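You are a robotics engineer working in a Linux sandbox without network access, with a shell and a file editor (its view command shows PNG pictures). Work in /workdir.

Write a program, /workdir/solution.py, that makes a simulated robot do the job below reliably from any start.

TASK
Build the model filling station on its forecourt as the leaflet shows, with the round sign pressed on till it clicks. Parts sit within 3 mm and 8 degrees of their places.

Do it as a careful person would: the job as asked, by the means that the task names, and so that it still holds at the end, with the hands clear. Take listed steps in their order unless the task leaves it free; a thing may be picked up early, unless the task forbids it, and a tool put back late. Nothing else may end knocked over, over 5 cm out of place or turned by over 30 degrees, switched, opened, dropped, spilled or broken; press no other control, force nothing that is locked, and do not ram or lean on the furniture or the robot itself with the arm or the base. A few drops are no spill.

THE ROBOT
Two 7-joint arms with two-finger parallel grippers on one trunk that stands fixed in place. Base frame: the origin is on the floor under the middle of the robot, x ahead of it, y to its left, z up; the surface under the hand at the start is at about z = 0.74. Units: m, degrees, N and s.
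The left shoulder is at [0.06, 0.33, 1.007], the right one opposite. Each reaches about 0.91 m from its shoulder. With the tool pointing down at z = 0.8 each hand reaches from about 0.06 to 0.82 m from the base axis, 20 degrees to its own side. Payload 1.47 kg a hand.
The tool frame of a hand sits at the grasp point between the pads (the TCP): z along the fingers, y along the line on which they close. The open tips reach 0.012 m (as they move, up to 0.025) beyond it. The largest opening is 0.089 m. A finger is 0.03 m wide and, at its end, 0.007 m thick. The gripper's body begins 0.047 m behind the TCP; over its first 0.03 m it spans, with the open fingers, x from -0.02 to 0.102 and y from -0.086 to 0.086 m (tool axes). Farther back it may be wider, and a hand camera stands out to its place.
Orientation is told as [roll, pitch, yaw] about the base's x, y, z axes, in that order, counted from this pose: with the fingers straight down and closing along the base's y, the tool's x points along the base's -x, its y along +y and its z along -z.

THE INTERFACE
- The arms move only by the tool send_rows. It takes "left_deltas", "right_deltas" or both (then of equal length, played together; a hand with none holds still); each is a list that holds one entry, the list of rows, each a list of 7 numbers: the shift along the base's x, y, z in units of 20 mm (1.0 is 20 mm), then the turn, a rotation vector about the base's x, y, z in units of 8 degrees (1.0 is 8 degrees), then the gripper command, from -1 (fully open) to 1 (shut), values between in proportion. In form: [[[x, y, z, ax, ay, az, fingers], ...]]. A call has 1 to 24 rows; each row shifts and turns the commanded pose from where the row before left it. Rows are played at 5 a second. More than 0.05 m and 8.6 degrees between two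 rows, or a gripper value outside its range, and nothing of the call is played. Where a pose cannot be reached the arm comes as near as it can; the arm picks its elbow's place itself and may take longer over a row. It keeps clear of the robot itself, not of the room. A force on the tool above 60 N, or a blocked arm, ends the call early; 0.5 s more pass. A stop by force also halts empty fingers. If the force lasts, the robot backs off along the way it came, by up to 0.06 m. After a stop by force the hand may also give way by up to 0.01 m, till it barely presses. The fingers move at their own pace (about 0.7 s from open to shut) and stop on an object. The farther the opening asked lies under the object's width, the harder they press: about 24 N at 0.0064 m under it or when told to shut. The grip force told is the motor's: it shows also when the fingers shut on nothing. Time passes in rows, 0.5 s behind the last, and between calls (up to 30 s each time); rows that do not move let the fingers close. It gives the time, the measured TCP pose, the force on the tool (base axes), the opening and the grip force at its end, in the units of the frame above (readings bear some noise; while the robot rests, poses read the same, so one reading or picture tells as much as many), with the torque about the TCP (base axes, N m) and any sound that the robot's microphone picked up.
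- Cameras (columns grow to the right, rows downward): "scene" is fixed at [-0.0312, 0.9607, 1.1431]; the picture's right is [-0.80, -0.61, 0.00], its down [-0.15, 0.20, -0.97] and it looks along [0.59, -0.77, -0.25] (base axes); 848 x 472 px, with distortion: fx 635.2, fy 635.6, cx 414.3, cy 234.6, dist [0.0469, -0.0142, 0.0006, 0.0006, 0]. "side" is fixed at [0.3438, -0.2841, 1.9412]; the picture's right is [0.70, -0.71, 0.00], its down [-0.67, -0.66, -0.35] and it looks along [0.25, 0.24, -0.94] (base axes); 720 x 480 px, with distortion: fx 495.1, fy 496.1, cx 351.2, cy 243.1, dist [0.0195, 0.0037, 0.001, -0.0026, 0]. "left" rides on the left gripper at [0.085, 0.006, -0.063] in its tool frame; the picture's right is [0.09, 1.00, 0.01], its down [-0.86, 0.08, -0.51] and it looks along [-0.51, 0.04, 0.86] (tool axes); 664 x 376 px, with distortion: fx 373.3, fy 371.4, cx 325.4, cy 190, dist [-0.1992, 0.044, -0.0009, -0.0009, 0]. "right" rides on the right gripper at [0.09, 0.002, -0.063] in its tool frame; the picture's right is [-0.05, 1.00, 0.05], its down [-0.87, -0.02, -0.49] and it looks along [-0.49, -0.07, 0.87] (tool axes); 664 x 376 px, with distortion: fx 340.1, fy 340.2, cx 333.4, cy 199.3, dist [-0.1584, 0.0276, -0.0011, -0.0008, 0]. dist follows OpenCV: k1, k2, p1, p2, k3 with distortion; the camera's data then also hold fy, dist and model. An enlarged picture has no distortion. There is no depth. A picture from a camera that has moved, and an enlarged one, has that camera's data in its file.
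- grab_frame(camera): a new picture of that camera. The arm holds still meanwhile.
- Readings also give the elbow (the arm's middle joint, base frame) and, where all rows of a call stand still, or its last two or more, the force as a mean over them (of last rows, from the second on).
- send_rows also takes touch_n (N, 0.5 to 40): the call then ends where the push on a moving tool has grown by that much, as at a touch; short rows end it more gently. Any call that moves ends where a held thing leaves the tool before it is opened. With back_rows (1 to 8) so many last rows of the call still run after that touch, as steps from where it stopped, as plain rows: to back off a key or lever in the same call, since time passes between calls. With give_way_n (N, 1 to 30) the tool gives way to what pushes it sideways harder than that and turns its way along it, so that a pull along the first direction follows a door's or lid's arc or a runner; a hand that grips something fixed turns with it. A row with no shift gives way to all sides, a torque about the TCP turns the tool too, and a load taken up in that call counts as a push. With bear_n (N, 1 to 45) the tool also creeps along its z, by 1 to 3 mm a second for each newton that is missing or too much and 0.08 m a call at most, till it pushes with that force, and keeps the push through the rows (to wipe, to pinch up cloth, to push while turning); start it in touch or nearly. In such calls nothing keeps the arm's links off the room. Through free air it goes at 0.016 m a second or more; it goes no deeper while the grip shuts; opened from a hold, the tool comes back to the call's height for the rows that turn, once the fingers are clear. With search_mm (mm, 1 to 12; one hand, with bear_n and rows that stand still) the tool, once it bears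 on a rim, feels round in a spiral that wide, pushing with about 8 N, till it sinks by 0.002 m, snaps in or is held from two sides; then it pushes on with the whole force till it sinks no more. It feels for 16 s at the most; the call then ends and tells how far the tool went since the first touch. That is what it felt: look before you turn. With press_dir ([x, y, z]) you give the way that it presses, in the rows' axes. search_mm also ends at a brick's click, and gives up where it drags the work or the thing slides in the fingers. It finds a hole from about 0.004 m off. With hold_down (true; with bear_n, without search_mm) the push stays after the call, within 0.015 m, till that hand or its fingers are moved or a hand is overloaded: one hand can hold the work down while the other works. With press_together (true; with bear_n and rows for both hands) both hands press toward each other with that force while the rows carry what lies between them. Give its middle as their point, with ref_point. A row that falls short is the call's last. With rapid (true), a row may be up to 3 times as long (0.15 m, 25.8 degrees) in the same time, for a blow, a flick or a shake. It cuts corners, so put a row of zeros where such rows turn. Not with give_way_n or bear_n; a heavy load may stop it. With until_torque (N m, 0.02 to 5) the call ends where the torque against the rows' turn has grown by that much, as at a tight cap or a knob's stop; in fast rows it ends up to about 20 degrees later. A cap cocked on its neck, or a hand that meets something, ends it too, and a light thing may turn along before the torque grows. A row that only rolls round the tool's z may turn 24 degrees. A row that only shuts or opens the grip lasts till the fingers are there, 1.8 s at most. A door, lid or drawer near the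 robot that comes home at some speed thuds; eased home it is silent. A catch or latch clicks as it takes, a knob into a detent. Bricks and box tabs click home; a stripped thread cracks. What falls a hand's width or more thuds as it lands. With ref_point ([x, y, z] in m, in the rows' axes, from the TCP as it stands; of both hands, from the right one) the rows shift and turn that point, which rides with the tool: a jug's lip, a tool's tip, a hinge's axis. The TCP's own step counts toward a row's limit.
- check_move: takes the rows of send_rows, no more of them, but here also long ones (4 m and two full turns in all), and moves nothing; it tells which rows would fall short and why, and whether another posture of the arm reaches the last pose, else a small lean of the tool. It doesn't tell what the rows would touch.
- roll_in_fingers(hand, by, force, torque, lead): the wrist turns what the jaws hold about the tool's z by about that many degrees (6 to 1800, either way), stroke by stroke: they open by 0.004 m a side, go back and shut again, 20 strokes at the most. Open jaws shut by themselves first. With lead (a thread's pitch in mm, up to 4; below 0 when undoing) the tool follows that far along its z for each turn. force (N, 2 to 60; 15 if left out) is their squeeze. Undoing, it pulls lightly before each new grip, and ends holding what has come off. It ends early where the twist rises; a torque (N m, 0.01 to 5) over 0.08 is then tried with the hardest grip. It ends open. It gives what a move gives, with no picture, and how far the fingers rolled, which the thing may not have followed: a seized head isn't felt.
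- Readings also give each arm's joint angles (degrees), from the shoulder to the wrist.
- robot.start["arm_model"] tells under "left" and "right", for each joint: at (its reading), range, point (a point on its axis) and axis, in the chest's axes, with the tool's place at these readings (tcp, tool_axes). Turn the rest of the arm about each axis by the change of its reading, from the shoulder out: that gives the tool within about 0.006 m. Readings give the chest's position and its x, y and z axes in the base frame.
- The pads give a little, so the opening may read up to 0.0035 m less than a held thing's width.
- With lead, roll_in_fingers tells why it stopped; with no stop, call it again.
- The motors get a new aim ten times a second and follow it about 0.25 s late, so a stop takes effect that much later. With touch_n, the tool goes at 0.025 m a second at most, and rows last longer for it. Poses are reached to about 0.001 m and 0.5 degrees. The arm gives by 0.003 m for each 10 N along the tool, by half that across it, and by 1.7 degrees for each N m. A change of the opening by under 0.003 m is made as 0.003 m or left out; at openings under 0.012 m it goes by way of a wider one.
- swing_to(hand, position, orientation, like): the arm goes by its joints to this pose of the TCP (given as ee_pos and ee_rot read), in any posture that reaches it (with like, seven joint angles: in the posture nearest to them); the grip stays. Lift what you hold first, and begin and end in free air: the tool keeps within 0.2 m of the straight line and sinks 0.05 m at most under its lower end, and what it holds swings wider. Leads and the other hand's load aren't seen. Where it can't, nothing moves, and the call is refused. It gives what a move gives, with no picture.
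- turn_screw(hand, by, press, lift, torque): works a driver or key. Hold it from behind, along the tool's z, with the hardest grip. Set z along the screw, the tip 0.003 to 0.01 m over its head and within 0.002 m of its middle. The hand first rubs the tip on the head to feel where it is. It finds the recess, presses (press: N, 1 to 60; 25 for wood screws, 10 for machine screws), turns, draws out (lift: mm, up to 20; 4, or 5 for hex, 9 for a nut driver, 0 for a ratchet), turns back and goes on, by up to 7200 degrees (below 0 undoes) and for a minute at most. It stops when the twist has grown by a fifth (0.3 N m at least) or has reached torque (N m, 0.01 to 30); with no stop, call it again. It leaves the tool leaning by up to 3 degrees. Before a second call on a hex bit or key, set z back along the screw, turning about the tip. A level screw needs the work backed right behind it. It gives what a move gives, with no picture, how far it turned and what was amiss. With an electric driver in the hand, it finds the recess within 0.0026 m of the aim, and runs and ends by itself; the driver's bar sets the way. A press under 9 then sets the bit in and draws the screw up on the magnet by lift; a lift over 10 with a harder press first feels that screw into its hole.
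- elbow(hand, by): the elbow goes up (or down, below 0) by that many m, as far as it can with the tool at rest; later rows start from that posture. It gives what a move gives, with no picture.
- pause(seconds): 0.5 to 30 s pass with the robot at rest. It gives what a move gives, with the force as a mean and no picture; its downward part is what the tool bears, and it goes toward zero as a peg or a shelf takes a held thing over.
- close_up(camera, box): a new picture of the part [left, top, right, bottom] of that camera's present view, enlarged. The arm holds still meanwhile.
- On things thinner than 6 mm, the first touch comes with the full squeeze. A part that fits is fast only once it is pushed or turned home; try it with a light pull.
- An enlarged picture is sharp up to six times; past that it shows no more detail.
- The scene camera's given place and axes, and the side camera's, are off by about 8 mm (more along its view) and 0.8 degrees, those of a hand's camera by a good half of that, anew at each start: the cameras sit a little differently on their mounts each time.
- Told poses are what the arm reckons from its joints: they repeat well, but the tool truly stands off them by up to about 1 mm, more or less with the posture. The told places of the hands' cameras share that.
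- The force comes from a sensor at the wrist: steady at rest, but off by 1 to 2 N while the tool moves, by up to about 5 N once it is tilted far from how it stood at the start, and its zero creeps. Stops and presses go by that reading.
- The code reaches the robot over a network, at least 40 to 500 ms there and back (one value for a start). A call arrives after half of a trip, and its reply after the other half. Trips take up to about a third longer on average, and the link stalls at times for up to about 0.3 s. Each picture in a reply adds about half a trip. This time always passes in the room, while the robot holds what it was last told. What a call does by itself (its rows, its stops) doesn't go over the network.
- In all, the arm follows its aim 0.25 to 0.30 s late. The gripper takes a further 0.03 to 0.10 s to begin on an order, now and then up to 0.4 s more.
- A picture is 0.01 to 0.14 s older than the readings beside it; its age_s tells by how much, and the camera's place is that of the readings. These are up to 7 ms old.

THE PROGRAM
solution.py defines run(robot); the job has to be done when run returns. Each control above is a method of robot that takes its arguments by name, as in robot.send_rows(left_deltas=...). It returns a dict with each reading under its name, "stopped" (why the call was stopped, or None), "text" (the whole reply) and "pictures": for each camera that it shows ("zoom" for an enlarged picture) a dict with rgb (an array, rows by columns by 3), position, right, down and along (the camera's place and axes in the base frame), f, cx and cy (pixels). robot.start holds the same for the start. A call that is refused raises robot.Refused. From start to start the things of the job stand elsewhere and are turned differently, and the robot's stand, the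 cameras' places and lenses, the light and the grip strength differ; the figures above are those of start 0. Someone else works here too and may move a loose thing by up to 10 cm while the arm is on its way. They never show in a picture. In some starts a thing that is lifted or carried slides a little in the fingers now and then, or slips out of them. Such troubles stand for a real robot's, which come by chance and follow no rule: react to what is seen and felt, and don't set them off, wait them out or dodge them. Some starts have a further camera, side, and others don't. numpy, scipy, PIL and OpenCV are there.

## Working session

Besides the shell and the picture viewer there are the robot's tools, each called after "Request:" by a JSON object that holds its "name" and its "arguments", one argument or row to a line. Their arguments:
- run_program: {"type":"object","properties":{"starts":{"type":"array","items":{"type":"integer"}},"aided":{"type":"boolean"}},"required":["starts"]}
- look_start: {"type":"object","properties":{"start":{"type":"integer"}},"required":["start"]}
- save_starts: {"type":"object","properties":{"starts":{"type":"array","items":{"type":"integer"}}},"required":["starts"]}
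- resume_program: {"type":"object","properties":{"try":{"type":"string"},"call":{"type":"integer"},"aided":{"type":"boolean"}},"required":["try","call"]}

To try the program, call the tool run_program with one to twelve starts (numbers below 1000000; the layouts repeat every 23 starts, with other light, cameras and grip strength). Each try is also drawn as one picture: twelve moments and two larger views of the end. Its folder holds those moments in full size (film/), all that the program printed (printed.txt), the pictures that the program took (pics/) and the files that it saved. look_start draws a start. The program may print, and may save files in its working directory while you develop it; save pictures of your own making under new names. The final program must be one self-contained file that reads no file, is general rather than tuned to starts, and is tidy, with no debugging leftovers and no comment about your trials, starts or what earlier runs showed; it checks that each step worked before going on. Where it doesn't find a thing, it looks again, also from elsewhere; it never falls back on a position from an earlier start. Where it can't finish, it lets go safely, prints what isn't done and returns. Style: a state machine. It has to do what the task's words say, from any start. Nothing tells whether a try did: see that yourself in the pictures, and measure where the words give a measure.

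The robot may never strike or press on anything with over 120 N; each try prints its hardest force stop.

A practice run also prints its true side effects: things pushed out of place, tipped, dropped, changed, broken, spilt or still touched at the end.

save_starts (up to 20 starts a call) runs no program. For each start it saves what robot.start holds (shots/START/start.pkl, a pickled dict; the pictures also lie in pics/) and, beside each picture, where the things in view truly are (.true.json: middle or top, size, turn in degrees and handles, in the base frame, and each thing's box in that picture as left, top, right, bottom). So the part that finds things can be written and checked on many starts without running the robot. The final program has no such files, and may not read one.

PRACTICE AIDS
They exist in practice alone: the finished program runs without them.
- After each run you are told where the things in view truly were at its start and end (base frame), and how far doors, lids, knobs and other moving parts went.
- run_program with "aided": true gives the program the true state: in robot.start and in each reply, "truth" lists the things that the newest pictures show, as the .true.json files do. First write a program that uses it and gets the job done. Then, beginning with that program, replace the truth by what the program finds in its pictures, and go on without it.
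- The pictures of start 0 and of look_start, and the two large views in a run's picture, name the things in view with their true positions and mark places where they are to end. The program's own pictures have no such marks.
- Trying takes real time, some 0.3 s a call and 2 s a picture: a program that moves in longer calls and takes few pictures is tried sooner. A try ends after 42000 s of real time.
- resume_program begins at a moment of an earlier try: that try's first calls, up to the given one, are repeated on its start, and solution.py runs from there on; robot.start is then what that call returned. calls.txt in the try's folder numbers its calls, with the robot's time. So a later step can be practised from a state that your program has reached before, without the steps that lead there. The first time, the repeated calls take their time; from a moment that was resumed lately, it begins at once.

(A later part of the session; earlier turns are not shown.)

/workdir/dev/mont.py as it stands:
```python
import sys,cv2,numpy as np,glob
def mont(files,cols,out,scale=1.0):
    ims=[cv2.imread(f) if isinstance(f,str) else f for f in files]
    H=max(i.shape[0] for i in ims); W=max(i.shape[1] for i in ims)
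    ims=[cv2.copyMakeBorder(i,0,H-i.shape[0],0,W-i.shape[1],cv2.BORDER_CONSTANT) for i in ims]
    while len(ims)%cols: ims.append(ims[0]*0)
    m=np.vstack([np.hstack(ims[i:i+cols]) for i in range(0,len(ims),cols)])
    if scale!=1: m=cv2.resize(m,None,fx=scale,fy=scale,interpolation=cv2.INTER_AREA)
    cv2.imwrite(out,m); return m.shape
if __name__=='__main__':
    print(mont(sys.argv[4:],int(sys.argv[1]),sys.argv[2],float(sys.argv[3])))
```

```bash
cd /workdir && cat src/d_arm.py; cat dev/st.py; cat dev/x_drop.py; cat dev/dg.py; cat dev/ed.py
```

```text
# ---------------------------------------------------------------------------- the arms

DOWN = spin(Y, 180)
WIDE_OPEN = 89.0
EASY_POSTURE = np.array([0.0, 15, 0, 85, 0, 70, 0])
ROOM = 16.0  # kept to everything while an arm swings
STAGE = np.array([55.0, 55, 55, 55, 55, 55, 110])  # how far each joint may go in one swing


def fingertip(width):
    """How far the fingertips reach beyond the TCP at this opening."""
    return np.sqrt(55.0 ** 2 - (width / 2 - 9) ** 2) - 30


def finger_boxes(width):
    """Pad, backing, pivot and outer links of both fingers, in the tool frame."""
    pieces = [(15, (0, 7), (-40, 0)), (8, (7, 14), (-40, -9)), (15.5, (0, 18), (-55, -40)),
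              (10, (16, 34), (-70, -49)), (9, (30, 54 - width / 8), (-86, -60))]
    return np.array([box(x, side * (width / 2 + np.array(out)), fingertip(width) + np.array(back))
                     for side in (-1, 1) for x, out, back in pieces])


class Arm:
    """One arm with its gripper and camera: its kinematics, its readings and its calls."""

    def __init__(self, robot, side):
        self.robot, self.side = robot, side
        start = robot.start
        model = start["arm_model"][side]
        chest = frame(start["chest position"], start["chest axes"])
        self.pivots = carry(chest, 1000 * np.array(model["point"]))
        self.axes = unit(rotate(chest, np.array(model["axis"])))
        self.model_joints = np.array(model["at"])
        self.model_tool = chest @ frame(model["tcp"], model["tool_axes"])
        self.limits = np.array(model["range"]) + [7, -7]
        self.limits[0] = -80, 80  # ahead of the trunk
        self.limits[3, 0], self.limits[5, 0] = 32, 15  # short of a straight elbow or wrist
        self.shoulder = self.pivots[0]
        self.home = pose([330, 1.3 * self.shoulder[1], 1150]) @ spin(X, 180)
        self.command, self.heard_click = -1.0, False
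        self.load = NO_BOXES  # what it holds, in the tool frame
        self.offset = 0 * Z  # from its told positions to those on which both arms agree
        self.read(start)
        self.optics = start["pictures"][side]
        self.told_mount = inv(self.tool) @ camera_pose(self.optics)
        self.correction = BASE  # from the camera's told pose to its true one
        self.gains = None  # for its white balance, once that is known
        self.dazzled = False  # whether its pictures are too overexposed to be of use
        self.shell = np.array([
            box((-23, 31), 51, (-80, -45)), box((-33, 36), 50, (-125, -80)), box(38, 38, (-160, -125)),
            box(46, 46, (-285, -160)), box((-57, -33), 17, (-119, -80)),
            self.told_mount @ box(16, 16, (-32, 0)),
            pose([58, 0, -105], -35 * Y) @ box(30, 9, 6)])
        forearm = unit(self.pivots[4] - self.pivots[3]) @ self.axes[4] * self.axes[4]
        self.links = [(2, self.link(self.pivots[1], self.pivots[2], 68)),
                      (3, self.link(self.pivots[3], self.pivots[4] - 250 * unit(forearm), 75)),
                      (4, self.link(self.pivots[4] - 250 * unit(forearm), self.pivots[4], 58))]

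    @staticmethod
    def link(a, b, radius):
        along = unit(b - a)
        return (pose((a + b) / 2, unit(np.cross(Z, along)) * np.degrees(np.arccos(along[2])))
                @ box(radius, radius, norm(b - a) / 2 + 0.8 * radius))

    @property
    def mount(self):
        return self.told_mount @ self.correction

    def read(self, reply):
        attitude = Rotation.from_euler("xyz", reply[self.side + "_ee_rot"], degrees=True)
        self.tool = pose(1000 * np.array(reply[self.side + "_ee_pos"]) + self.offset,
                         attitude.as_rotvec(degrees=True)) @ DOWN
        self.joints = np.array(reply[self.side + "_joint angles"])
        self.force = np.array(reply[self.side + "_force"])
        self.width = 1000 * reply[self.side + "_grip_width"]
        self.stopped = reply["stopped"]
        self.heard_click |= bool(re.search(r"heard:.*(click|snap)", reply["text"]))

    def chain(self, joints):
        """How far each link (n, 7, 4, 4) has moved from where the model has it."""
        turns = pose(self.pivots, (joints - self.model_joints)[..., None] * self.axes) @ pose(-self.pivots)
        return np.stack(list(itertools.accumulate(np.swapaxes(turns, 0, 1), np.matmul)), axis=1)

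    def forward(self, joints):
        return self.chain(joints)[:, -1] @ self.model_tool

    def solve(self, tools, near=EASY_POSTURE):
        """Joint angles with the elbow up for tool poses (n, 4, 4), and whether they reach them.

        The last joint stays within half a turn of the given posture, and the limits make room for it.
        """
        wrist = origin(tools) - 250 * tools[:, :3, 2] - self.shoulder
        low, high = np.minimum(self.limits[:, 0], near - 3), np.maximum(self.limits[:, 1], near + 3)
        joints = np.tile(EASY_POSTURE, (len(tools), 1))
        joints[:, 0] = np.degrees(np.arctan2(wrist[:, 1], wrist[:, 0])) * np.sign(self.axes[0, 2])
        weight = np.array([1, 1, 1, 5, 5, 5.0])
        miss = np.full(len(tools), np.inf)
        for _ in range(25):
            busy = np.nonzero(miss > 0.3)[0]
            if not len(busy):
                break
            links = self.chain(joints[busy])
            reached = links[:, -1] @ self.model_tool
            error = step_between(reached, tools[busy]) * weight
            miss[busy] = norm(error, axis=1)
            axes = rotate(links, self.axes[:, None])[:, :, 0]
            levers = origin(reached)[:, None] - carry(links, self.pivots[:, None])[:, :, 0]
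            slopes = np.concatenate([np.radians(np.cross(axes, levers)), axes], axis=2) * weight
            slopes[:, 2] = 0
            normal = np.swapaxes(slopes, 1, 2) @ slopes + 0.02 * np.eye(6)
            change = (slopes @ np.linalg.solve(normal, error[..., None]))[..., 0]
            moved = joints[busy] + np.clip(change, [-25] * 6 + [-180], [25] * 6 + [180])
            joints[busy, :6] = moved.clip(low, high)[:, :6]
            joints[busy, 6] = (moved[:, 6] - near[6] + 180) % 360 - 180 + near[6]
        most_roll = np.where(joints[:, 5] > 105, 135, self.limits[6, 1]).clip(abs(near[6]) + 3)  # else the camera meets the forearm
        return joints, (miss < 1) & (np.abs(joints[:, 6]) < most_roll)

    def hand(self, width):
        return np.concatenate([finger_boxes(width), self.shell])

    def body(self, tools, joints, riding):
        """Boxes (n, k, 4, 4) of the arm's links and of what rides on the tool."""
        links = self.chain(joints)
        arm = np.stack([links[:, index] @ piece for index, piece in self.links], axis=1)
        return np.concatenate([tools[:, None] @ riding, arm], axis=1)

    @property
    def riding(self):
        return np.concatenate([self.hand(self.width), self.load])

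    @property
    def boxes(self):
        return self.body(self.tool[None], self.joints[None], self.riding)[0]

    def follow(self, tools, **options):
        """Sends the tool through the poses; tells whether it went without a stop."""
        tools = np.concatenate([self.tool[None], tools])
        steps = step_between(tools[:-1], tools[1:]) / [20, 20, 20, 8, 8, 8]
        rows = np.c_[steps, np.full(len(steps), self.command)]
        for batch in np.array_split(rows, -(-len(rows) // 24)):
            self.read(self.robot.send_rows(**{self.side + "_deltas": [batch.tolist()]}, **options))
            if self.stopped:
                return False
        return True

    def move(self, tool, stride=25.0, swing=7.0, **options):
        return self.follow(line(self.tool, tool, stride, swing), **options)

    def settle(self, goal, within, point=(0, 0, 0)):
        """Shifts the tool till this point of it is where the goal has it, in spite of sticking joints."""
        for _ in range(4):
            error = (carry(goal, point) - carry(self.tool, point))[0]
            if norm(error) > within:
                self.move(pose(0.8 * error) @ self.tool)

    def grip(self, width):
        self.command = float(np.clip(1 - 2 * width / WIDE_OPEN, -1, 1))
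        self.follow(self.tool[None])

    def swing(self, goal):
        """Goes to these joint angles along a straight line in joint space, in short stages."""
        stages = int(np.abs((goal - self.joints) / STAGE).max()) + 1
        for joints in np.linspace(self.joints, goal, stages + 1)[1:]:
            tool = self.forward(joints[None])[0]
            attitude = Rotation.from_matrix((tool @ DOWN)[:3, :3]).as_euler("xyz", degrees=True)
            self.read(self.robot.swing_to(hand=self.side, position=(origin(tool) / 1000).tolist(),
                                          orientation=attitude.tolist(), like=joints.tolist()))
            if self.stopped:
                raise Trouble(self.stopped)

    def unfold(self):
        """Goes home, into the elbow-up posture that all plans assume."""
        goal = self.solve(self.home[None])[0][0]
        for _ in range(4):
            if np.abs(goal - self.joints).max() > 12:
                try:
                    self.swing(goal)
                except self.robot.Refused:
                    self.move(self.tool @ spin(Z, -np.clip(self.joints[6], -60, 60)))

    def drive(self, route):
        if route is None:
            raise Trouble(f"the {self.side} hand has no free way")
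        out, across, back = route
        if len(out) > 1 and not self.follow(out):
            raise Trouble(self.stopped)
        for joints in across:
            try:
                self.swing(joints)
            except self.robot.Refused:
                self.follow(self.path(np.array([self.joints, joints]), 28)[0])
        if len(back) > 1 and not self.follow(back, touch_n=6):
            raise Trouble(self.stopped)
        self.settle(back[-1], 4)
        if max(apart(self.tool, back[-1])) > 5:
            raise Trouble(f"the {self.side} hand fell short")

    def passes(self, tools, riding, obstacles):
        """Whether the tool can go through these neighbouring poses without touching anything."""
        joints, reached = self.solve(tools)
        return (reached.all() and np.ptp(joints[:, 6]) < 90
                and clearance(self.body(tools, joints, riding), obstacles, 5.0).min() > 1.2)

    def path(self, stops, stride):
        """Tool poses and joint angles along straight lines in joint space through the stops."""
        joints = [stops[:1]]
        for a, b in zip(stops, stops[1:]):
            tools = self.forward(np.linspace(a, b, 9))
            distance, angle = apart(tools[:-1], tools[1:])
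            count = int(8 * max(distance.max() / stride, angle.max() / 7)) + 1
            joints.append(np.linspace(a, b, count + 1)[1:])
        joints = np.concatenate(joints)
        return self.forward(joints), joints

    def beeline(self, a, b):
        """Stops between two postures that keep the tool near the straight line."""
        tools = self.forward(np.linspace(a, b, int(np.abs((b - a) / STAGE).max() * 2) + 2))
        tools[:, :3, 3] = np.linspace(origin(tools[0]), origin(tools[-1]), len(tools))
        stops, reached = self.solve(tools)
        return list(stops[1:-1][reached[1:-1]])

    def route(self, goal, riding, obstacles, start=None, peril=None):
        """A way to the goal clear of the obstacles, or None: poses out, joint angles across, poses in.

        Given the peril of losing a load at any place, it seeks a way with little of it.
        """
        ends = np.array([self.tool if start is None else start, goal])
        first = self.solve(ends[:1], self.joints if start is None else EASY_POSTURE)[0][0]
        (last,), (reached,) = self.solve(ends[1:])
        gaps = clearance(self.body(ends, np.array([first, last]), riding), obstacles)

        def free(stops, easing):
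            """Whether the way has room; with easing, it may be as tight as the ends are, near them."""
            tools, joints = self.path(stops, 14)
            distances = norm(origin(tools)[:, None] - origin(ends), axis=-1)
            needed = (gaps - 0.3 * np.abs(gaps) - 0.5 + 0.05 * distances).min(1).clip(max=ROOM) if easing else ROOM
            return (clearance(self.body(tools, joints, riding), obstacles, ROOM + 1) > needed).all()

        def escapes(joints, courses):
            for course in courses:
                stops = [joints]
                for stop in course:
                    if not free([stops[-1], stop], True):
                        break
                    stops = stops + [stop]
                    if free([stop], False):
                        yield stops

        def ways_out(end, joints, gap):
            """Ways into free air: straight ones, or else bent ones, or with the whole arm raised."""
            def course(shifts):
                stops, fine = self.solve(pose(shifts) @ end, joints)
                return stops[np.logical_and.accumulate(fine)]

            inward, aside, back = unit((self.shoulder - origin(end)) * [1, 1, 0]), end[:3, 1], -end[:3, 2]
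            directions = [Z, back, Z + 0.5 * inward, 0.7 * (back + aside), 0.7 * (back - aside)]
            straight = [np.outer([35, 80, 140, 220], direction) for direction in directions]
            bent = [sidestep + np.outer([0, 50, 110, 180], direction) for direction in directions[:3]
                    for sidestep in (25 * (back + aside), 25 * (back - aside), 70 * back)]
            raised = joints - np.outer([4, 9, 16], np.eye(7)[1])
            ways = list(escapes(joints, map(course, straight))) or list(escapes(joints, map(course, bent)))
            return [[joints]] * bool(gap > ROOM) + ways + list(escapes(joints, [raised]))

        def perils(stops):
            return peril(origin(self.forward(np.array(stops)))) if peril else np.ones(len(stops))

        def first_free(crossing):
            for out, back in pairs:
                across = [out[-1], *crossing(out[-1], back[-1]), back[-1]]
                if free(across, False):
                    return [(out, across, back[::-1])]
            return []

        if not reached:
            return None
        pairs = itertools.product(ways_out(ends[0], first, gaps[0]), ways_out(goal, last, gaps[1]))
        pairs = sorted(pairs, key=lambda pair: perils(pair[0] + pair[1]).sum())
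        ways = first_free(lambda *_: []) + (first_free(self.beeline) if peril else [])
        home = self.solve(self.home[None])[0]
        ways = ways or first_free(lambda *_: home)
        if not ways:
            return None
        out, across, back = min(ways, key=lambda way: np.mean(perils(self.path(way[1], 40)[1]) ** 3))
        return self.path(out, 14)[0], across[1:], self.path(back, 14)[0]

    def views(self, points, enlarged=False):
        """A view without distortion of these points, enlarged to them or as wide as it goes; none if dazzled."""
        if self.dazzled:
            return []
        height, width = self.optics["rgb"].shape[:2]
        low, high = np.zeros(2), np.array([width, height], float)
        seen = carry(inv(self.tool @ self.told_mount), points)
        if enlarged:
            rays = np.clip(seen / np.maximum(seen[:, 2:], 10), [-1.3, -0.9, 1], [1.3, 0.9, 1])
            lens = np.array([[self.optics["f"], 0, self.optics["cx"]],
                             [0, self.optics.get("fy", self.optics["f"]), self.optics["cy"]], Z])
            pixels = cv2.projectPoints(rays, 0 * Z, 0 * Z, lens, self.optics.get("dist"))[0][:, 0]
            half = np.clip(np.ptp(pixels, axis=0) / 2 + 8, 45, high / 2)
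            middle = np.clip((pixels.min(0) + pixels.max(0)) / 2, half, high - half)
            low, high = middle - half, middle + half
        reply = self.robot.close_up(camera=self.side, box=[int(edge) for edge in (*low, *high)])
        return [View(reply["pictures"]["zoom"], self, norm(seen.mean(0)))]
"""state(run,start,call) -> name, Builder (offline)"""
import sys,os,glob,re,time
sys.path.insert(0,'/workdir/dev')
exec(open('/workdir/dev/simscene.py').read())
_h=open('/workdir/dev/hook.py').read()
exec(_h[_h.index('def unflat'):_h.index('for _n in STATES')])
def state(run,start,call): return restore(f'/workdir/runs/{run:03d}_start{start}/st/{call}.pkl')

# practice bench: lets the part go on its way, to exercise the recovery
_tr=Builder.travel; DR=dict(plan=None,rng=None)
def _travel(s,arm,goal):
    if DR['rng'] is None and len(arm.load): DR['rng']=np.random.default_rng(int(abs(s.scene.station.place[0,3])*1000))
    if len(arm.load) and s.plan is not DR['plan'] and s.tries.get(s.plan.step,9)==1 and s.misses==0:
        DR['plan']=s.plan; rng=DR['rng']
        if rng.random()<DROP:
            out,across,back=arm.route(goal,arm.riding,s.surroundings(arm),peril=s.scene.peril)
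            j0=arm.solve(out[-1:],arm.joints)[0][0]
            T=np.concatenate([out,arm.path(np.array([j0,*across]),20)[0],back]); k=int(rng.integers(1,len(T)))
            arm.follow(T[:k]); log('   DROP',s.plan.thing.shape.name,k,len(T),pp(inv(s.scene.station.place)@s.carried))
            arm.command=1-2*(arm.width+5)/WIDE_OPEN; arm.follow(np.concatenate([T,T[-1:],T[-1:]])[k:k+3]); arm.command=1.0
            raise Trouble('dropped '+s.plan.thing.shape.name)
    _tr(s,arm,goal)
Builder.travel=_travel; DROP=0.7
"""dg.py run start [fromCall toCall] : compact story"""
import sys,re
r,s=sys.argv[1:3]; a,b=(int(x) for x in (sys.argv[3:5] or (0,99999)))
call=0; last={}; pics=[]; out=[]; part=''
for l in open(f'/workdir/runs/{int(r):03d}_start{s}/log.txt'):
    m=re.match(r'== (\w+) call (\d+)',l)
    if m: call=int(m[2]); st=m[1]
    mm=re.match(r'     ([a-z ]+) (\d\.\d\d \[.*)',l)
    if mm: last[mm[1]]=last.get(mm[1],[])[-1:]+[re.sub(r'(\d\d)\.\d\b|(?<=[\[ -]\d)\.\d\b',r'\1',mm[2].strip()).replace(', ',',')]
    if l.startswith('   picture'): pics.append(l.split()[1])
    if not a<=call<=b: continue
    if m and st in('missed','drag','set_down','inspect','find_station','press','straighten','give_up','survey'): print(f'{st}@{call}',end=' ')
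    if 'PLAN' in l:
        part=re.match(r'   PLAN ([a-z ]+) (left|right)',l)[1]
        print(f'\n{call} p{pics[-1]}',re.sub(r'\.\d\b','',l.strip()[5:]).replace(', ',','),'<',last.get(part,[''])[-1 - (part in('short wall','column')):],end=' ')
    if l.startswith('!!'): print('!!'+l[12:60].strip(),end=' ')
    if 'DROP' in l: print('DROP',re.sub(r'\.\d\b','',l[l.index('['):l.index(']')+1]),end=' ')
print()
def sub(f,*pairs):
    import glob
    p=glob.glob(f'/workdir/src/{f}*')[0] if len(f)==1 else '/workdir/'+f; s=open(p).read()
    for a,b in zip(pairs[::2],pairs[1::2]):
        assert s.count(a)==1,(s.count(a),a); s=s.replace(a,b)
    open(p,'w').write(s)
def between(f,a,b,new):
    import glob
    p=glob.glob(f'/workdir/src/{f}*')[0] if len(f)==1 else '/workdir/'+f; s=open(p).read()
    assert s.count(a)==1,(s.count(a),a); i=s.index(a); j=s.index(b,i+1) if b else len(s)
    open(p,'w').write(s[:i]+new+s[j:])
```

```bash
cd /workdir && cat src/c_vision.py | sed -n 1,300p; cat dev/hook.py; cat dev/build.py
```

```text
# ---------------------------------------------------------------------------- vision

RANDOM = np.random.default_rng(0)


def camera_pose(picture):
    return frame(picture["position"], [picture["right"], picture["down"], picture["along"]])


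def features(rgb):
    """For each pixel: how well it fits each colour, then the doubled direction of its edge."""
    def within(value, low, high, soft):
        return np.clip(np.minimum(value - low, high - value) / soft + 0.5, 0, 1)

    hue, saturation, brightness = cv2.split(cv2.cvtColor(rgb / 255, cv2.COLOR_RGB2HSV))
    layers = [within((hue - middle + 180) % 360 - 180, -spread, spread, 10)
              * within(saturation, *saturations, 0.16) * within(brightness, *brightnesses, 0.12)
              for middle, spread, saturations, brightnesses in COLOURS.values()]
    layers[CHANNEL["steel"]] *= 1 - within(hue, 80, 190, 10) * within(saturation, 0.2, 2, 0.1)  # not the green table
    layers[CHANNEL["steel"]] *= 1 - layers[CHANNEL["board"]]
    layers[CHANNEL["glass"]] = np.maximum(layers[CHANNEL["glass"]], layers[CHANNEL["dark"]])
    smooth = np.sqrt(cv2.GaussianBlur(rgb, (0, 0), 0.7) + 10)
    across, down = (cv2.Sobel(smooth, -1, *order, scale=1 / 8) for order in ((1, 0), (0, 1)))
    strength = (across ** 2 + down ** 2).sum(-1) + 0.08
    for doubled in (down ** 2 - across ** 2, -2 * across * down):
        layers.append(cv2.GaussianBlur(doubled.sum(-1) / strength, (0, 0), 1.5))
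    return np.float16(cv2.GaussianBlur(np.stack(layers, axis=-1), (0, 0), 0.6))


def balancing(whites):
    """The gains that make these pixels colourless."""
    white = np.median(whites, axis=0)
    return white.mean() / white


class View:
    """A picture from a hand's camera of things at about this depth."""

    def __init__(self, picture, arm, depth):
        self.arm, self.told = arm, camera_pose(picture)
        self.focal, self.centre = picture["f"], np.array([picture["cx"], picture["cy"]])
        self.rgb = picture["rgb"]
        self.glare = (self.rgb.min(-1) > 240).mean()
        palest = self.rgb[self.rgb.min(-1) >= np.percentile(self.rgb.min(-1), 90)]
        rgb = np.float32(self.rgb * (balancing(palest) if arm.gains is None else arm.gains))
        self.size = np.array(rgb.shape[1::-1])
        self.image = cv2.GaussianBlur(255 * (rgb / 255) ** 1.6, (0, 0), 0.8)
        self.hand = arm.tool @ finger_boxes(arm.width)
        self.shrink = min(1.0, depth / self.focal / 0.6)
        self.features = features(cv2.resize(rgb, None, fx=self.shrink, fy=self.shrink,
                                            interpolation=cv2.INTER_AREA))
        self.free = np.zeros(self.features.shape[:2], np.uint8)
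        self.free[1:-1, 1:-1] = 1
        for piece in carry(inv(self.camera) @ self.hand, CUBE):
            if piece[:, 2].min() > 15:
                cv2.fillConvexPoly(self.free, cv2.convexHull(np.int32(self.pixels(piece) * self.shrink)), 0)

    @property
    def camera(self):
        return pose(self.arm.offset) @ self.told @ self.arm.correction

    def pixels(self, seen):
        """Where points given in the camera's frame lie in the picture."""
        return seen[..., :2] * (self.focal / np.maximum(seen[..., 2:], 1)) + self.centre

    def cells(self, seen):
        """Row and column of the features at these points; outside the picture, of its rim."""
        cell = ((self.pixels(seen) + 0.5) * self.shrink).astype(np.int32)
        return cell[..., 1].clip(0, self.free.shape[0] - 1), cell[..., 0].clip(0, self.free.shape[1] - 1)

    def facing(self, poses, marks):
        """The marks' points in the camera's frame, and which of them face it."""
        relative = (inv(self.camera) @ poses).astype(np.float32)
        seen = carry(relative, marks[:, 0].astype(np.float32))
        eye = -(origin(relative)[..., None, :] @ relative[..., :3, :3])[..., 0, :]
        heights = [eye @ marks[:, k].T - (marks[:, 0] * marks[:, k]).sum(1) for k in (1, len(marks[0]) // 2)]
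        return relative, seen, np.maximum(*heights) > 0.15 * seen[..., 2]

    def unhidden(self, shape, place, marks, others):
        blockers = np.concatenate([place @ shape.solids @ np.diag([0.97, 0.97, 0.97, 1]), others, self.hand])
        return ~hidden(origin(self.camera), carry(place, marks[:, 0] + 0.3 * marks[:, 1]), blockers)


def colour_share(views, points, colours):
    """For each point, the mean fit of the views to one of the colours, and how many views show it."""
    fit, count = 0, 0
    for view in views:
        cell = view.cells(carry(inv(view.camera), points))
        fit = fit + view.free[cell] * np.float32(view.features[cell][:, colours]).max(1)
        count = count + view.free[cell]
    return fit / np.maximum(count, 1), count


def likeness(shape, poses, views, others=None, count=None):
    """How well the shape in each pose fits the views in colour and edges, from 0 to about 1.

    With other boxes given, the poses lie near the first, and what is hidden there is left out.
    """
    spots, edges = shape.spots[:count], shape.edges[:count]
    colour, colour_weight, edge, edge_weight = np.zeros((4, len(poses)))
    for view in views:
        _, seen, shown = view.facing(poses, spots)
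        cell = view.cells(seen)
        shown = shown * view.free[cell] * shape.weights[:count]
        if others is not None:
            shown *= view.unhidden(shape, poses[0], spots, others)
        colour += (shown * view.features[(*cell, shape.channels[:count])]).sum(1)
        colour_weight += shown.sum(1)

        relative, seen, shown = view.facing(poses, edges)
        cell = view.cells(seen)
        shown = shown * view.free[cell]
        if others is not None:
            shown *= view.unhidden(shape, poses[0], edges, others)
        along = rotate(relative, edges[:, 3].astype(np.float32))
        a, b = (along[..., k] * seen[..., 2] - seen[..., k] * along[..., 2] for k in (0, 1))
        agreement = view.features[(*cell, -2)] * (a * a - b * b) + view.features[(*cell, -1)] * 2 * a * b
        edge += (shown * agreement / (a * a + b * b + 100)).sum(1)
        edge_weight += shown.sum(1)
    colour /= colour_weight + 0.75 * shape.sample * shape.weights[:count].sum()
    return colour ** 1.5 * (0.1 + 1.4 * edge / (edge_weight + 1.25 * shape.sample * len(edges)))


def prominence(shape, place, views, others):
    """How well a plain bar stands out from both sides and keeps its colour all along, from 0 to 1."""
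    half_x, half_y, length = shape.corners.max(0)
    axis = carry(place, np.outer(np.linspace(0.15, 0.9, 16) * length, Z))
    colours = [np.zeros((0, 3, 3))]
    for view in views:
        aside = unit(np.cross(place[:3, 2], axis[0] - origin(view.camera)))
        reach = np.abs(aside @ place[:3, :2]) @ [half_x, half_y] + 2.5
        seen = carry(inv(view.camera), axis[:, None] + np.outer([0, -reach, reach], aside))
        shown = view.free[view.cells(seen)].all(1) & ~hidden(origin(view.camera), axis, others)
        colours.append(np.log(cv2.remap(view.image, np.float32(view.pixels(seen)), None, cv2.INTER_LINEAR) + 5)[shown])
    colours = np.concatenate(colours)
    contrast = (norm(colours[:, 1:] - colours[:, :1], axis=-1).min(1) / 0.4).clip(max=1)
    greyness = (3 - np.ptp(colours[:, 0], axis=1) / 0.5).clip(0, 1)
    return contrast @ greyness / (len(colours) + 3)


def varied(place, steps, pivot):
    """The place shifted along the pivot's axes and turned about them."""
    return pivot @ pose(steps[..., :3], steps[..., 3:]) @ inv(pivot) @ place


def match_edges(shape, place, view, reach, others):
    """Points of the shape's edges, each with the plane through the camera and the edge seen near it."""
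    relative, seen, shown = view.facing(place, shape.edges)
    pixels = view.pixels(seen)
    shown &= ((pixels > 5) & (pixels < view.size - 5)).all(1) & view.unhidden(shape, place, shape.edges, others)
    if not shown.any():
        return np.zeros((2, 0, 3))
    edges, seen, pixels = shape.edges[shown], seen[shown], pixels[shown]
    along = unit(view.pixels(seen + rotate(relative, edges[:, 3])) - pixels)
    across = along[:, ::-1] * [-1, 1]
    span = np.maximum(2.0, reach * view.focal / seen[:, 2:])
    offsets = np.arange(-np.ceil(span.max()) - 1.5, np.ceil(span.max()) + 2, 0.5)
    profiles = np.mean([
        cv2.remap(view.image, np.float32((pixels + slide * along)[:, None] + offsets[:, None] * across[:, None]),
                  None, cv2.INTER_LINEAR, borderMode=cv2.BORDER_REPLICATE) for slide in (-2, 0, 2)], axis=0)
    slope = norm(profiles[:, 2:] - profiles[:, :-2], axis=2)
    before, here, after, offsets = slope[:, :-2], slope[:, 1:-1], slope[:, 2:], offsets[2:-2]
    peaks = (here >= after) & (here > before) & (here > 2.5) & (np.abs(offsets) < span)
    best = np.arange(len(edges)), (peaks * np.sqrt(here) * np.exp(-(offsets / span) ** 2)).argmax(1)
    offset = offsets[best[1]] + (before - after)[best] / np.minimum(4 * (before + after - 2 * here)[best], -1e-6)
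    planes = np.c_[across, (((view.centre - pixels) * across).sum(1) - offset) / view.focal]
    return np.array([edges[:, 0], unit(planes)])[:, peaks[best]]


def misfits(place, cameras, matches):
    return np.concatenate([(carry(inv(camera) @ place, points) * planes).sum(1)
                           for camera, (points, planes) in zip(cameras, matches)])


def least_errors(errors, unknowns, slack, tolerance):
    """Robust least squares for unknowns that should stay within their slack of zero."""
    stiffness = 1 / np.square(slack)
    for _ in range(4):
        error = errors(unknowns)
        slopes = np.array([errors(unknowns + nudge) - error for nudge in 1e-3 * np.eye(len(slack))]) / 1e-3
        weighted = slopes * 1000 / (len(error) + 30) / (1 + (error / tolerance) ** 2)
        unknowns = unknowns - np.linalg.solve(weighted @ slopes.T + np.diag(stiffness),
                                              weighted @ error + stiffness * unknowns)
    return unknowns


def locate(shape, guess, views, slack, others, pivot=None):
    """How well the shape fits the views within about the slack of the guess, and where.

    Ever smaller random steps find its colours, then its edges are laid on those in the pictures.
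    """
    pivot = pose(carry(guess, shape.middle)[0]) if pivot is None else pivot
    step, cameras = np.zeros(6), [view.camera for view in views]
    for scale in (1, 0.7, 0.5, 0.35, 0.25, 0.17, 0.12):
        steps = step + RANDOM.normal(size=(160, 6)) * slack * RANDOM.integers(0, 3, (160, 6)) * scale / 2
        steps[0] = step
        scores = likeness(shape, varied(guess, steps, pivot), views, others, 200)
        step = steps[np.argmax(scores / (1 + 0.005 * np.square(steps / slack).sum(1)))]
    for reach in (2.0, 1.2, 0.7, 0.5):
        matches = [match_edges(shape, varied(guess, step, pivot), view, reach, others) for view in views]
        step = least_errors(lambda step: misfits(varied(guess, step, pivot), cameras, matches),
                            step, slack, 0.35 * reach)
    place = varied(guess, step, pivot)
    return likeness(shape, place[None], views, others)[0], place


def reconcile(items, views):
    """Places of several things that fit all views at once, if only the first camera is where it is told to be.

    Each item is a shape, a close guess at its place, its slack, what may hide it and its pivot.
    """
    shapes, guesses, slacks, blockers, pivots = zip(*items)
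    count, later = len(items), len(views) - 1
    starts = np.array([*guesses, *(view.camera for view in views[1:])])
    pivots = np.array([*pivots, *later * [pivots[0]]])
    slack = np.concatenate([*slacks, later * [1.5, 1.5, 1.5, 0.3, 0.3, 0.3]])

    def moved(steps):
        poses = varied(starts, steps.reshape(-1, 6), pivots)
        return poses[:count], [views[0].camera, *poses[count:]]

    def errors(steps):
        places, cameras = moved(steps)
        return np.concatenate([misfits(place, cameras, found) for place, found in zip(places, matches)])

    steps = np.zeros(len(slack))
    for reach in (2.0, 1.5, 1.0, 0.7, 0.5):
        places, cameras = moved(steps)
        matches = [[match_edges(shape, view.camera @ inv(camera) @ place, view, reach, others)
                    for view, camera in zip(views, cameras)] for shape, place, others in zip(shapes, places, blockers)]
        steps = least_errors(errors, steps, slack, 0.35 * reach)
    return moved(steps)[0]


def sightings(shape, place, views, others):
    """How many of the views would show a good part of the shape."""
    count = 0
    for view in views:
        _, seen, facing = view.facing(place, shape.spots)
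        shown = facing * view.free[view.cells(seen)] * view.unhidden(shape, place, shape.spots, others)
        count += shown @ shape.weights > 0.4 * (facing @ shape.weights)
    return count


def likeliest(shape, poses, views, count, keep):
    """Indices of the poses that fit best, judged by so many of the shape's marks."""
    scores = np.zeros(len(poses))
    shown = np.transpose([view.free[view.cells(carry(inv(view.camera) @ poses, shape.middle))][:, 0] for view in views])
    kinds = shown @ 2 ** np.arange(len(views))
    for kind in set(kinds) - {0}:
        alike = np.nonzero(kinds == kind)[0]
        for batch in np.array_split(alike, len(alike) * count // 60000 + 1):
            scores[batch] = likeness(shape, poses[batch], list(itertools.compress(views, shown[batch[0]])), count=count)
    return np.argsort(-scores)[:keep]


def layings(shape, up, views, spots, bed, others, pitch):
    """Poses of the shape at rest on the bed over these spots, where its middle part fits the views."""
    rest, ground = shape.resting(up), grounded(spots, bed)
    outline, marks = carry(rest, shape.corners), carry(rest, shape.spots[:, 0])
    upward, reach = rotate(rest, shape.spots[:, 1])[:, 2] > 0.3, norm(outline[:, :2], axis=1).max()
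    tops = ground + marks[np.argmin(np.where(upward, norm(marks - 100 * Z, axis=1), np.inf)), 2] * Z
    ledges = np.max([grounded(ground + reach / 2 * way, bed) for way in (X, Y, -X, -Y)], axis=0)[:, 2] - ground[:, 2]
    palette = [CHANNEL["bright"] if channel == CHANNEL["white"] else channel for channel in set(shape.channels[upward])]
    coloured = np.zeros(len(ground), bool)
    for propped in (0, 7, 14):
        share, count = colour_share(views, tops[ledges >= propped] + propped * Z, palette)
        coloured[ledges >= propped] |= (share > 0.25) & (count >= min(2, len(views)))
    ground = ground[coloured][clearance(pose(tops[coloured])[:, None], others, 1.0) > 0]
    period = 360 / len(shape.twins) if abs(up[2]) == 1 else 360
    coarse = (pose(ground)[:, None] @ spin(Z, np.arange(0, period, 30))).reshape(-1, 4, 4)
    coarse = coarse[likeliest(shape.core(rest), bedded(coarse, outline, bed) @ rest, views, 14, 1500)]
    turns = np.linspace(-15, 15, 2 * int(np.ceil(reach / 3 / pitch)) + 1)[1::2]
    return bedded((coarse[:, None] @ spin(Z, turns)).reshape(-1, 4, 4), outline, bed) @ rest


def search(shape, views, spots, bed, ups, others, pitch=3.0):
    """The few likeliest places of the shape, resting with one of these sides up on the bed over these spots."""
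    trials = np.concatenate([layings(shape, up, views, spots, bed, others, pitch) for up in ups])
    for count, keep in ((30, 2000), (150, 1200)):
        trials = trials[likeliest(shape, trials, views, count, keep)]
    trials = trials[clearance(trials[:, None] @ shape.solids, others, 1.0) > -4]
    places = []
    while len(trials) and len(places) < 5:
        places.append(trials[0])
        distance = norm(carry(trials, shape.middle) - carry(trials[0], shape.middle), axis=-1)[:, 0]
        angle = apart(trials[:, None], trials[0] @ shape.twins)[1].min(1)
        trials = trials[(distance > 4 * pitch) | (angle > 40)]
    return places


# ============================ dev hooks
import pickle,time,traceback,os,sys
np.set_printoptions(suppress=True,linewidth=200)
LOG=open('log.txt','w'); SHOTS=[]; TRUTH={}; NOW=['',0,None]; T0=time.time()
def log(*a): print(*a,file=LOG,flush=True)
def r1(x,n=1): return np.round(x,n).tolist()
def pp(P): return f"{r1(origin(P))} {r1(Rotation.from_matrix(P[:3,:3]).as_euler('xyz',degrees=True))}"
class Spy:
    def __init__(s,r): s.r=r; s.start=r.start; s.Refused=r.Refused; s.t=0; s.truth(r.start)
    def truth(s,rep):
        new=[t for t in rep.get('truth') or [] if 'size' in t]
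        for t in new:
            same=[k for k in TRUTH if k[0]==t['name']]; cap=2 if t['name'] in('short shop wall','canopy column') else 1
            c=np.array(t['centre']); near=sorted(same,key=lambda k:norm(np.array(TRUTH[k]['centre'])-c))
            key=near[0] if near and (len(same)>=cap or norm(np.array(TRUTH[near[0]]['centre'])-c)<.011) else (t['name'],len(same))
            TRUTH[key]=t
    def __getattr__(s,n):
        def f(**k):
            try: rep=getattr(s.r,n)(**k)
            except s.Refused as e: log('   REFUSED',n,r1(k.get('like',0)),str(e)[:200]); raise
            NOW[1]+=1; s.t=rep.get('time_s',s.t); s.truth(rep); h='left' if 'left_deltas' in k or k.get('hand')=='left' else 'right'
            if n!='close_up':
                ex=[l for l in rep['text'].split('\n') if not l.startswith(('left_','right_','chest','time_s','stopped','truth','left joints','right joints')) and l.strip()]
                B=NOW[2]; off=''
                if B and B.plan and len(B.plan.arm.load) and B.plan.arm.side==h and NOW[0] not in('take','bring'):
                    B.plan.arm.read(rep); G=B.scene.goal(B.plan.step); off=f"off {r1(B.offset())} {r1(turn_of(inv(G)@B.carried))} F {r1(np.array(rep[h+'_force'])@G[:3,:3])}"
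                if NOW[0] in('press','drag'): off=f"off {r1(np.array(rep[h+'_ee_pos'])*1000)} F {rep[h+'_force']}"
                if n=='swing_to': off=f"dj {np.abs(np.array(rep[h+'_joint angles'])-k['like']).max():.0f} dp {1000*norm(np.array(rep[h+'_ee_pos'])-k['position']):.1f}"
                log(f"   #{NOW[1]} t{s.t} {n} {h[0]}",len(k.get(h+'_deltas',[[]])[0]),{a:b for a,b in k.items() if a.endswith('_n')} or '',off or f"F {rep[h+'_force']}",'w',round(rep[h+'_grip_width']*1000,1),(rep['stopped'] or '')[:110],str(ex)[:200] if ex else '')
            return rep
        return f
_vi=View.__init__
def vi(s,p,arm,depth):
    _vi(s,p,arm,depth); s.n=len(SHOTS); B=NOW[2]
    SHOTS.append(dict(p,rgb=cv2.imencode('.jpg',p['rgb'],[cv2.IMWRITE_JPEG_QUALITY,95,cv2.IMWRITE_JPEG_SAMPLING_FACTOR,cv2.IMWRITE_JPEG_SAMPLING_FACTOR_444])[1],side=arm.side,tool=arm.tool,width=arm.width,joints=arm.joints,tag=NOW[0],depth=depth,correction=arm.correction,offset=arm.offset,gains=arm.gains,call=NOW[1],truth=list(TRUTH.values())))
    log(f'   picture {s.n} {arm.side}')
View.__init__=vi
_loc=locate
def locate(shape,guess,views,slack,others,pivot=None):
    s,P=_loc(shape,guess,views,slack,others,pivot)
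    if NOW[0] in('approach','aim','check','inspect','press') or sys._getframe(1).f_code.co_name in('examine','relocate'):
        d=pose(carry(guess,shape.middle)[0]) if pivot is None else pivot; d=inv(d)@P@inv(guess)@d
        log(f'   locate {shape.name} {[v.n for v in views]} {s:.2f} {pp(d)}'); CALLS.append((NOW[0],shape.name,[st.shape.name for st in NOW[2].scene.built],guess,[(v.n,v.told) for v in views],slack,others,pivot,s,P))
    return s,P
_rec=reconcile
def reconcile(items,views):
    R=_rec(items,views); log('   reconcile',*[pp(inv(i[4])@P@inv(i[1])@i[4]) for i,P in zip(items,R)]); return R
CALLS=[]
_rev=Scene.review
def rev(s,views,wanted=()):
    old=list(s.loose); t0=time.time(); _rev(s,views,wanted)
    log(f'   review {time.time()-t0:.0f}s missing',[m.name for m in s.missing()],*[f'\n     {t.shape.name} {t.score:.2f} {pp(t.place)}' for t in s.loose if t not in old])
Scene.review=rev
def wrap(name):
    f=getattr(Builder,name)
    def g(s):
        NOW[0]=name; NOW[2]=s; log(f'== {name} call {NOW[1]} real {time.time()-T0:.0f}')
        if name in('choose','approach','bring','aim','press','inspect','recover','survey','drag'):
            rs=[a.robot for a in s.arms]; pl=s.planner; rb=s.robot; s.robot=None; s.planner=None
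            for a in s.arms: a.robot=None
            os.makedirs('st',exist_ok=True); dump((name,s,STEPS),f'st/{NOW[1]}.pkl')
            for a in s.arms: a.robot=rb
            s.robot=rb; s.planner=pl
        if STOP(s,name): return None
        try: nxt=f(s)
        except Exception as e:
            log('!!',repr(e))
            if not isinstance(e,(Trouble,s.robot.Refused)): log(traceback.format_exc()); print('BUG',traceback.format_exc()[-200:]); return None
            raise
        if name=='choose' and nxt==s.approach:
            p=s.plan; tl=lambda P:round(angle_between((P@p.grasp)[:3,2],-Z))
            log(f"   PLAN {p.step.shape.name} {p.arm.side} w{p.width} tilt {tl(p.thing.place)}/{tl(s.scene.goal(p.step))} {pp(p.grasp)} {'' if p.step in STEPS else 'STAGE'}")
        if name in('calibrate','survey'): log('   offsets',r1(s.arms[0].offset)); log('   cal',[pp(a.correction) for a in s.arms],pp(s.scene.station.place),'leaflet',pp(inv(s.scene.station.place)@s.scene.leaflet.place))
        return nxt
    g.__name__=name; setattr(Builder,name,g)
class Pk(pickle.Pickler):
    def persistent_id(s,o): return o.__name__ if isinstance(o,type) and o.__name__ in('Builder','Arm','Scene','Thing','Shape','Step','Plan') else None
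def flat(o,memo):
    if id(o) in memo: return memo[id(o)]
    n=type(o).__name__
    if n=='Step' and o in STEPS: return ('@step',STEPS.index(o))
    if n=='Shape': return ('@shape',o.name)
    if n in('Builder','Arm','Scene','Thing','Step','Plan'):
        r=memo[id(o)]={'@':n}; r.update({k:flat(v,memo) for k,v in vars(o).items() if k not in('optics','overview','close_views','unfold','first_views')})
        if n=='Arm': r['optics']={**o.optics,'rgb':np.zeros(o.optics['rgb'].shape[:2]+(0,))}
        return r
    if isinstance(o,list): return [flat(x,memo) for x in o]
    if isinstance(o,dict): return {'@':'dict','items':[(flat(k,memo),flat(v,memo)) for k,v in o.items()]}
    return o
def dump(x,f): pickle.dump((x[0],flat(x[1],{})),open(f,'wb'))
def unflat(o,memo):
    if isinstance(o,tuple) and len(o)==2 and isinstance(o[0],str) and o[0][0]=='@':
        return STEPS[o[1]] if o[0]=='@step' else {**{s.shape.name:s.shape for s in STEPS},'forecourt':forecourt(),'leaflet':leaflet()}[o[1]]
    if isinstance(o,list): return [unflat(x,memo) for x in o]
    if isinstance(o,dict) and '@' in o:
        if id(o) in memo: return memo[id(o)]
        if o['@']=='dict': return {unflat(k,memo):unflat(v,memo) for k,v in o['items']}
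        c=globals()[o['@']]; r=memo[id(o)]=c.__new__(c); r.__dict__.update({k:unflat(v,memo) for k,v in o.items() if k!='@'}); return r
    return o
def restore(f,robot=None,planner=True):
    name,o=pickle.load(open(f,'rb')); B=unflat(o,{}); B.robot=robot
    for a in B.arms: a.robot=robot
    for k,v in dict(station_doubted=False,presses=0,doubted=np.full(3,np.inf)).items(): vars(B).setdefault(k,v)
    vars(B).pop('clicked',0)
    for a in B.arms: vars(a).setdefault('heard_click',False); vars(a).setdefault('offset',0*Z); vars(a).setdefault('dazzled',False)
    B.scene.first_views=[]; vars(B.scene).setdefault('first_things',[]); vars(B).setdefault('mishap',None); vars(B.scene).setdefault("attempts",[]); B.overview=[]; B.scene.set_built(B.scene.built); B.planner=planner and Planner(B.arms,B.scene); return name,B
for _n in STATES: wrap(_n)
def run(robot):
    spy=Spy(robot); B=None
    try:
        if RESUME:
            name,B=restore(RESUME,spy); NOW[1]=int(os.path.basename(RESUME)[:-4]); B.unfold=getattr(B,name)
        else: B=Builder(spy)
        B.run()
    except Exception: print(traceback.format_exc()[-900:]); log(traceback.format_exc())
    finally:
        pickle.dump((SHOTS,list(TRUTH.values()),CALLS,{k:v for k,v in robot.start.items() if k!='pictures'}|{'pictures':{h:robot.start['pictures'][h] for h in('left','right') if h in robot.start.get('pictures',{})}}),open('shots.pkl','wb'))
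        if B and B.scene:
            F=B.scene.station.place; print('goals',*[f"{st.shape.name[:7]} {','.join('%.0f'%x for x in Thing(st.shape,F@st.goal).middle)};" for st in [STEPS[i] for i in (3,2,0,1,4,5,6,7,8,9,10,12,11)]],'F',r1(origin(F)))
        print(f'robot {spy.t:.0f} s real {time.time()-T0:.0f} s calls {NOW[1]} pics {len(SHOTS)} MB {__import__("resource").getrusage(0).ru_maxrss//1000}')
"""build.py [final] [stop=expr] [resume=path]"""
import sys,glob,re
src=''.join(open(f).read() for f in sorted(glob.glob('/workdir/src/*.py')))
o=dict(a.split('=',1) if '=' in a else (a,1) for a in sys.argv[1:])
if 'final' not in o:
    g=open('/workdir/src/g_job.py').read()
    states=[n for n in re.findall(r'    def (\w+)\(self\):',g) if re.search(r'self\.%s\b(?!\()'%n,g) and '@property\n    def %s('%n not in g]
    src+=f"\nSTATES={states}\nRESUME={o.get('resume')!r}\nSTOP=lambda s,name:{o.get('stop','False')}\n"+open('/workdir/dev/hook.py').read()
    if 'extra' in o: src+=open(o['extra']).read()
open('/workdir/solution.py','w').write(src); compile(src,'s','exec'); print(len(src.splitlines()),'lines')
```

```bash
cd /workdir && python3 dev/dg.py 49 1029 700 1000 | cut -c1-420; cat dev/show.py; cat dev/simscene.py | head -60
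```

```text
701 p154 column right w12 tilt 10/10 [1,0,82] [180,-10,180] < ['0.55 [732,-175,754] [0,-0,64]', '0.48 [754,-237,754] [-0,0,0]'] 
740 p162 column right w12 tilt 10/10 [-10,-0,86] [180,-10,0] < ['0.48 [754,-237,754] [-0,0,0]', '0.45 [755,-237,754] [-0,-0,-2]'] DROP [24, -25, 77] !!dropped column') survey@764 
785 p173 column right w12 tilt 36/60 [27,0,92] [180,-60,180] < ['0.65 [498,7,762] [95,2,-107]', '0.65 [499,7,762] [95,3,-107]'] 
830 p181 canopy left w54 tilt 0/0 [11,0,24] [180,0,180] < ['0.73 [502,-221,753] [0,0,92]'] DROP [-7, -15, 107] !!dropped canopy') survey@858 
877 p192 canopy right w54 tilt 12/0 [11,0,30] [180,0,180] < ['0.90 [472,60,751] [-12,0,90]'] missed@914 missed@922 missed@930 
953 p204 canopy right w54 tilt 0/0 [-0,0,24] [180,0,180] < ['0.82 [599,-230,753] [0,-0,-90]'] missed@989 missed@1000 
"""show.py run[_startS] cols scale indices|tags -> tmp/m.png"""
import sys,pickle,glob; sys.path.insert(0,'/workdir/dev')
from mont import mont
import cv2
r=sys.argv[1].split(':')
d=glob.glob(f'/workdir/runs/{int(r[0]):03d}_'+('start'+r[1] if len(r)>1 else '*'))[0]
S=pickle.load(open(d+'/shots.pkl','rb'))
if isinstance(S,tuple): S=S[0]
if len(sys.argv)==2: print(' '.join(f"{i}:{s['tag']}" for i,s in enumerate(S))); sys.exit()
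sel=[]
for a in sys.argv[4:]:
    sel+=[int(a)] if a.lstrip('-').isdigit() else [i for i,s in enumerate(S) if a in s['tag']]
ims=[]
for i in sel:
    im=S[i]['rgb']; im=(im if im.ndim==3 else cv2.imdecode(im,1))[...,::-1].copy(); cv2.putText(im,str(i),(5,22),0,.8,(0,255,255),2); ims.append(im)
print(mont(ims,int(sys.argv[2]),'/workdir/tmp/m.png',float(sys.argv[3])))
"""truth scenes for offline planning"""
exec(open('/workdir/dev/off.py').read())
SH={s.shape.name:s.shape for s in STEPS}
def true_things(tr):
    out=[]
    for n,sh in SH.items():
        for t in tr:
            if t['name']!=TN[n]: continue
            R=spin(Z,t['yaw']+90*(n=='short wall'))@(spin(X,90) if t['tilt']>45 else BASE)
            out.append(Thing(sh,pose(np.array(t['centre'])*1000)@R@pose(-sh.middle)))
    return out
def truth_scene(s):
    st=pickle.load(open(f'/workdir/shots/{s}/start.pkl','rb')); rob=types.SimpleNamespace(start=st)
    arms=[Arm(rob,h) for h in('left','right')]; tr=things(s); nm={t['name']:t for t in tr}
    if 'plaster forecourt' in nm: f=nm['plaster forecourt']; F=pose(np.array(f['centre'])*1000+[0,0,6],Z*f['yaw'])
    else: return None,None
    sc=Scene.__new__(Scene); sc.station=Thing(forecourt(),F); sc.table=F@pose((0,30,-24)); sc.board=sc.table@box(350,160,(0,8))[None]; sc.leaflet=Thing(leaflet(),F@pose((366,188,-24)))
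    sc.built=[]; sc.clutter=NO_BOXES; sc.loose=true_things(tr)
    return sc,arms
```

```bash
cd /workdir && python3 dev/show.py 49:1029 3 0.75 176 177 178 183 184 185 194 195 196; awk '/== approach call 877/,/== missed call 922/' runs/049_start1029/log.txt | cut -c1-220 | grep -v swing_to | head -70
```

```text
(848, 1494, 3)
```

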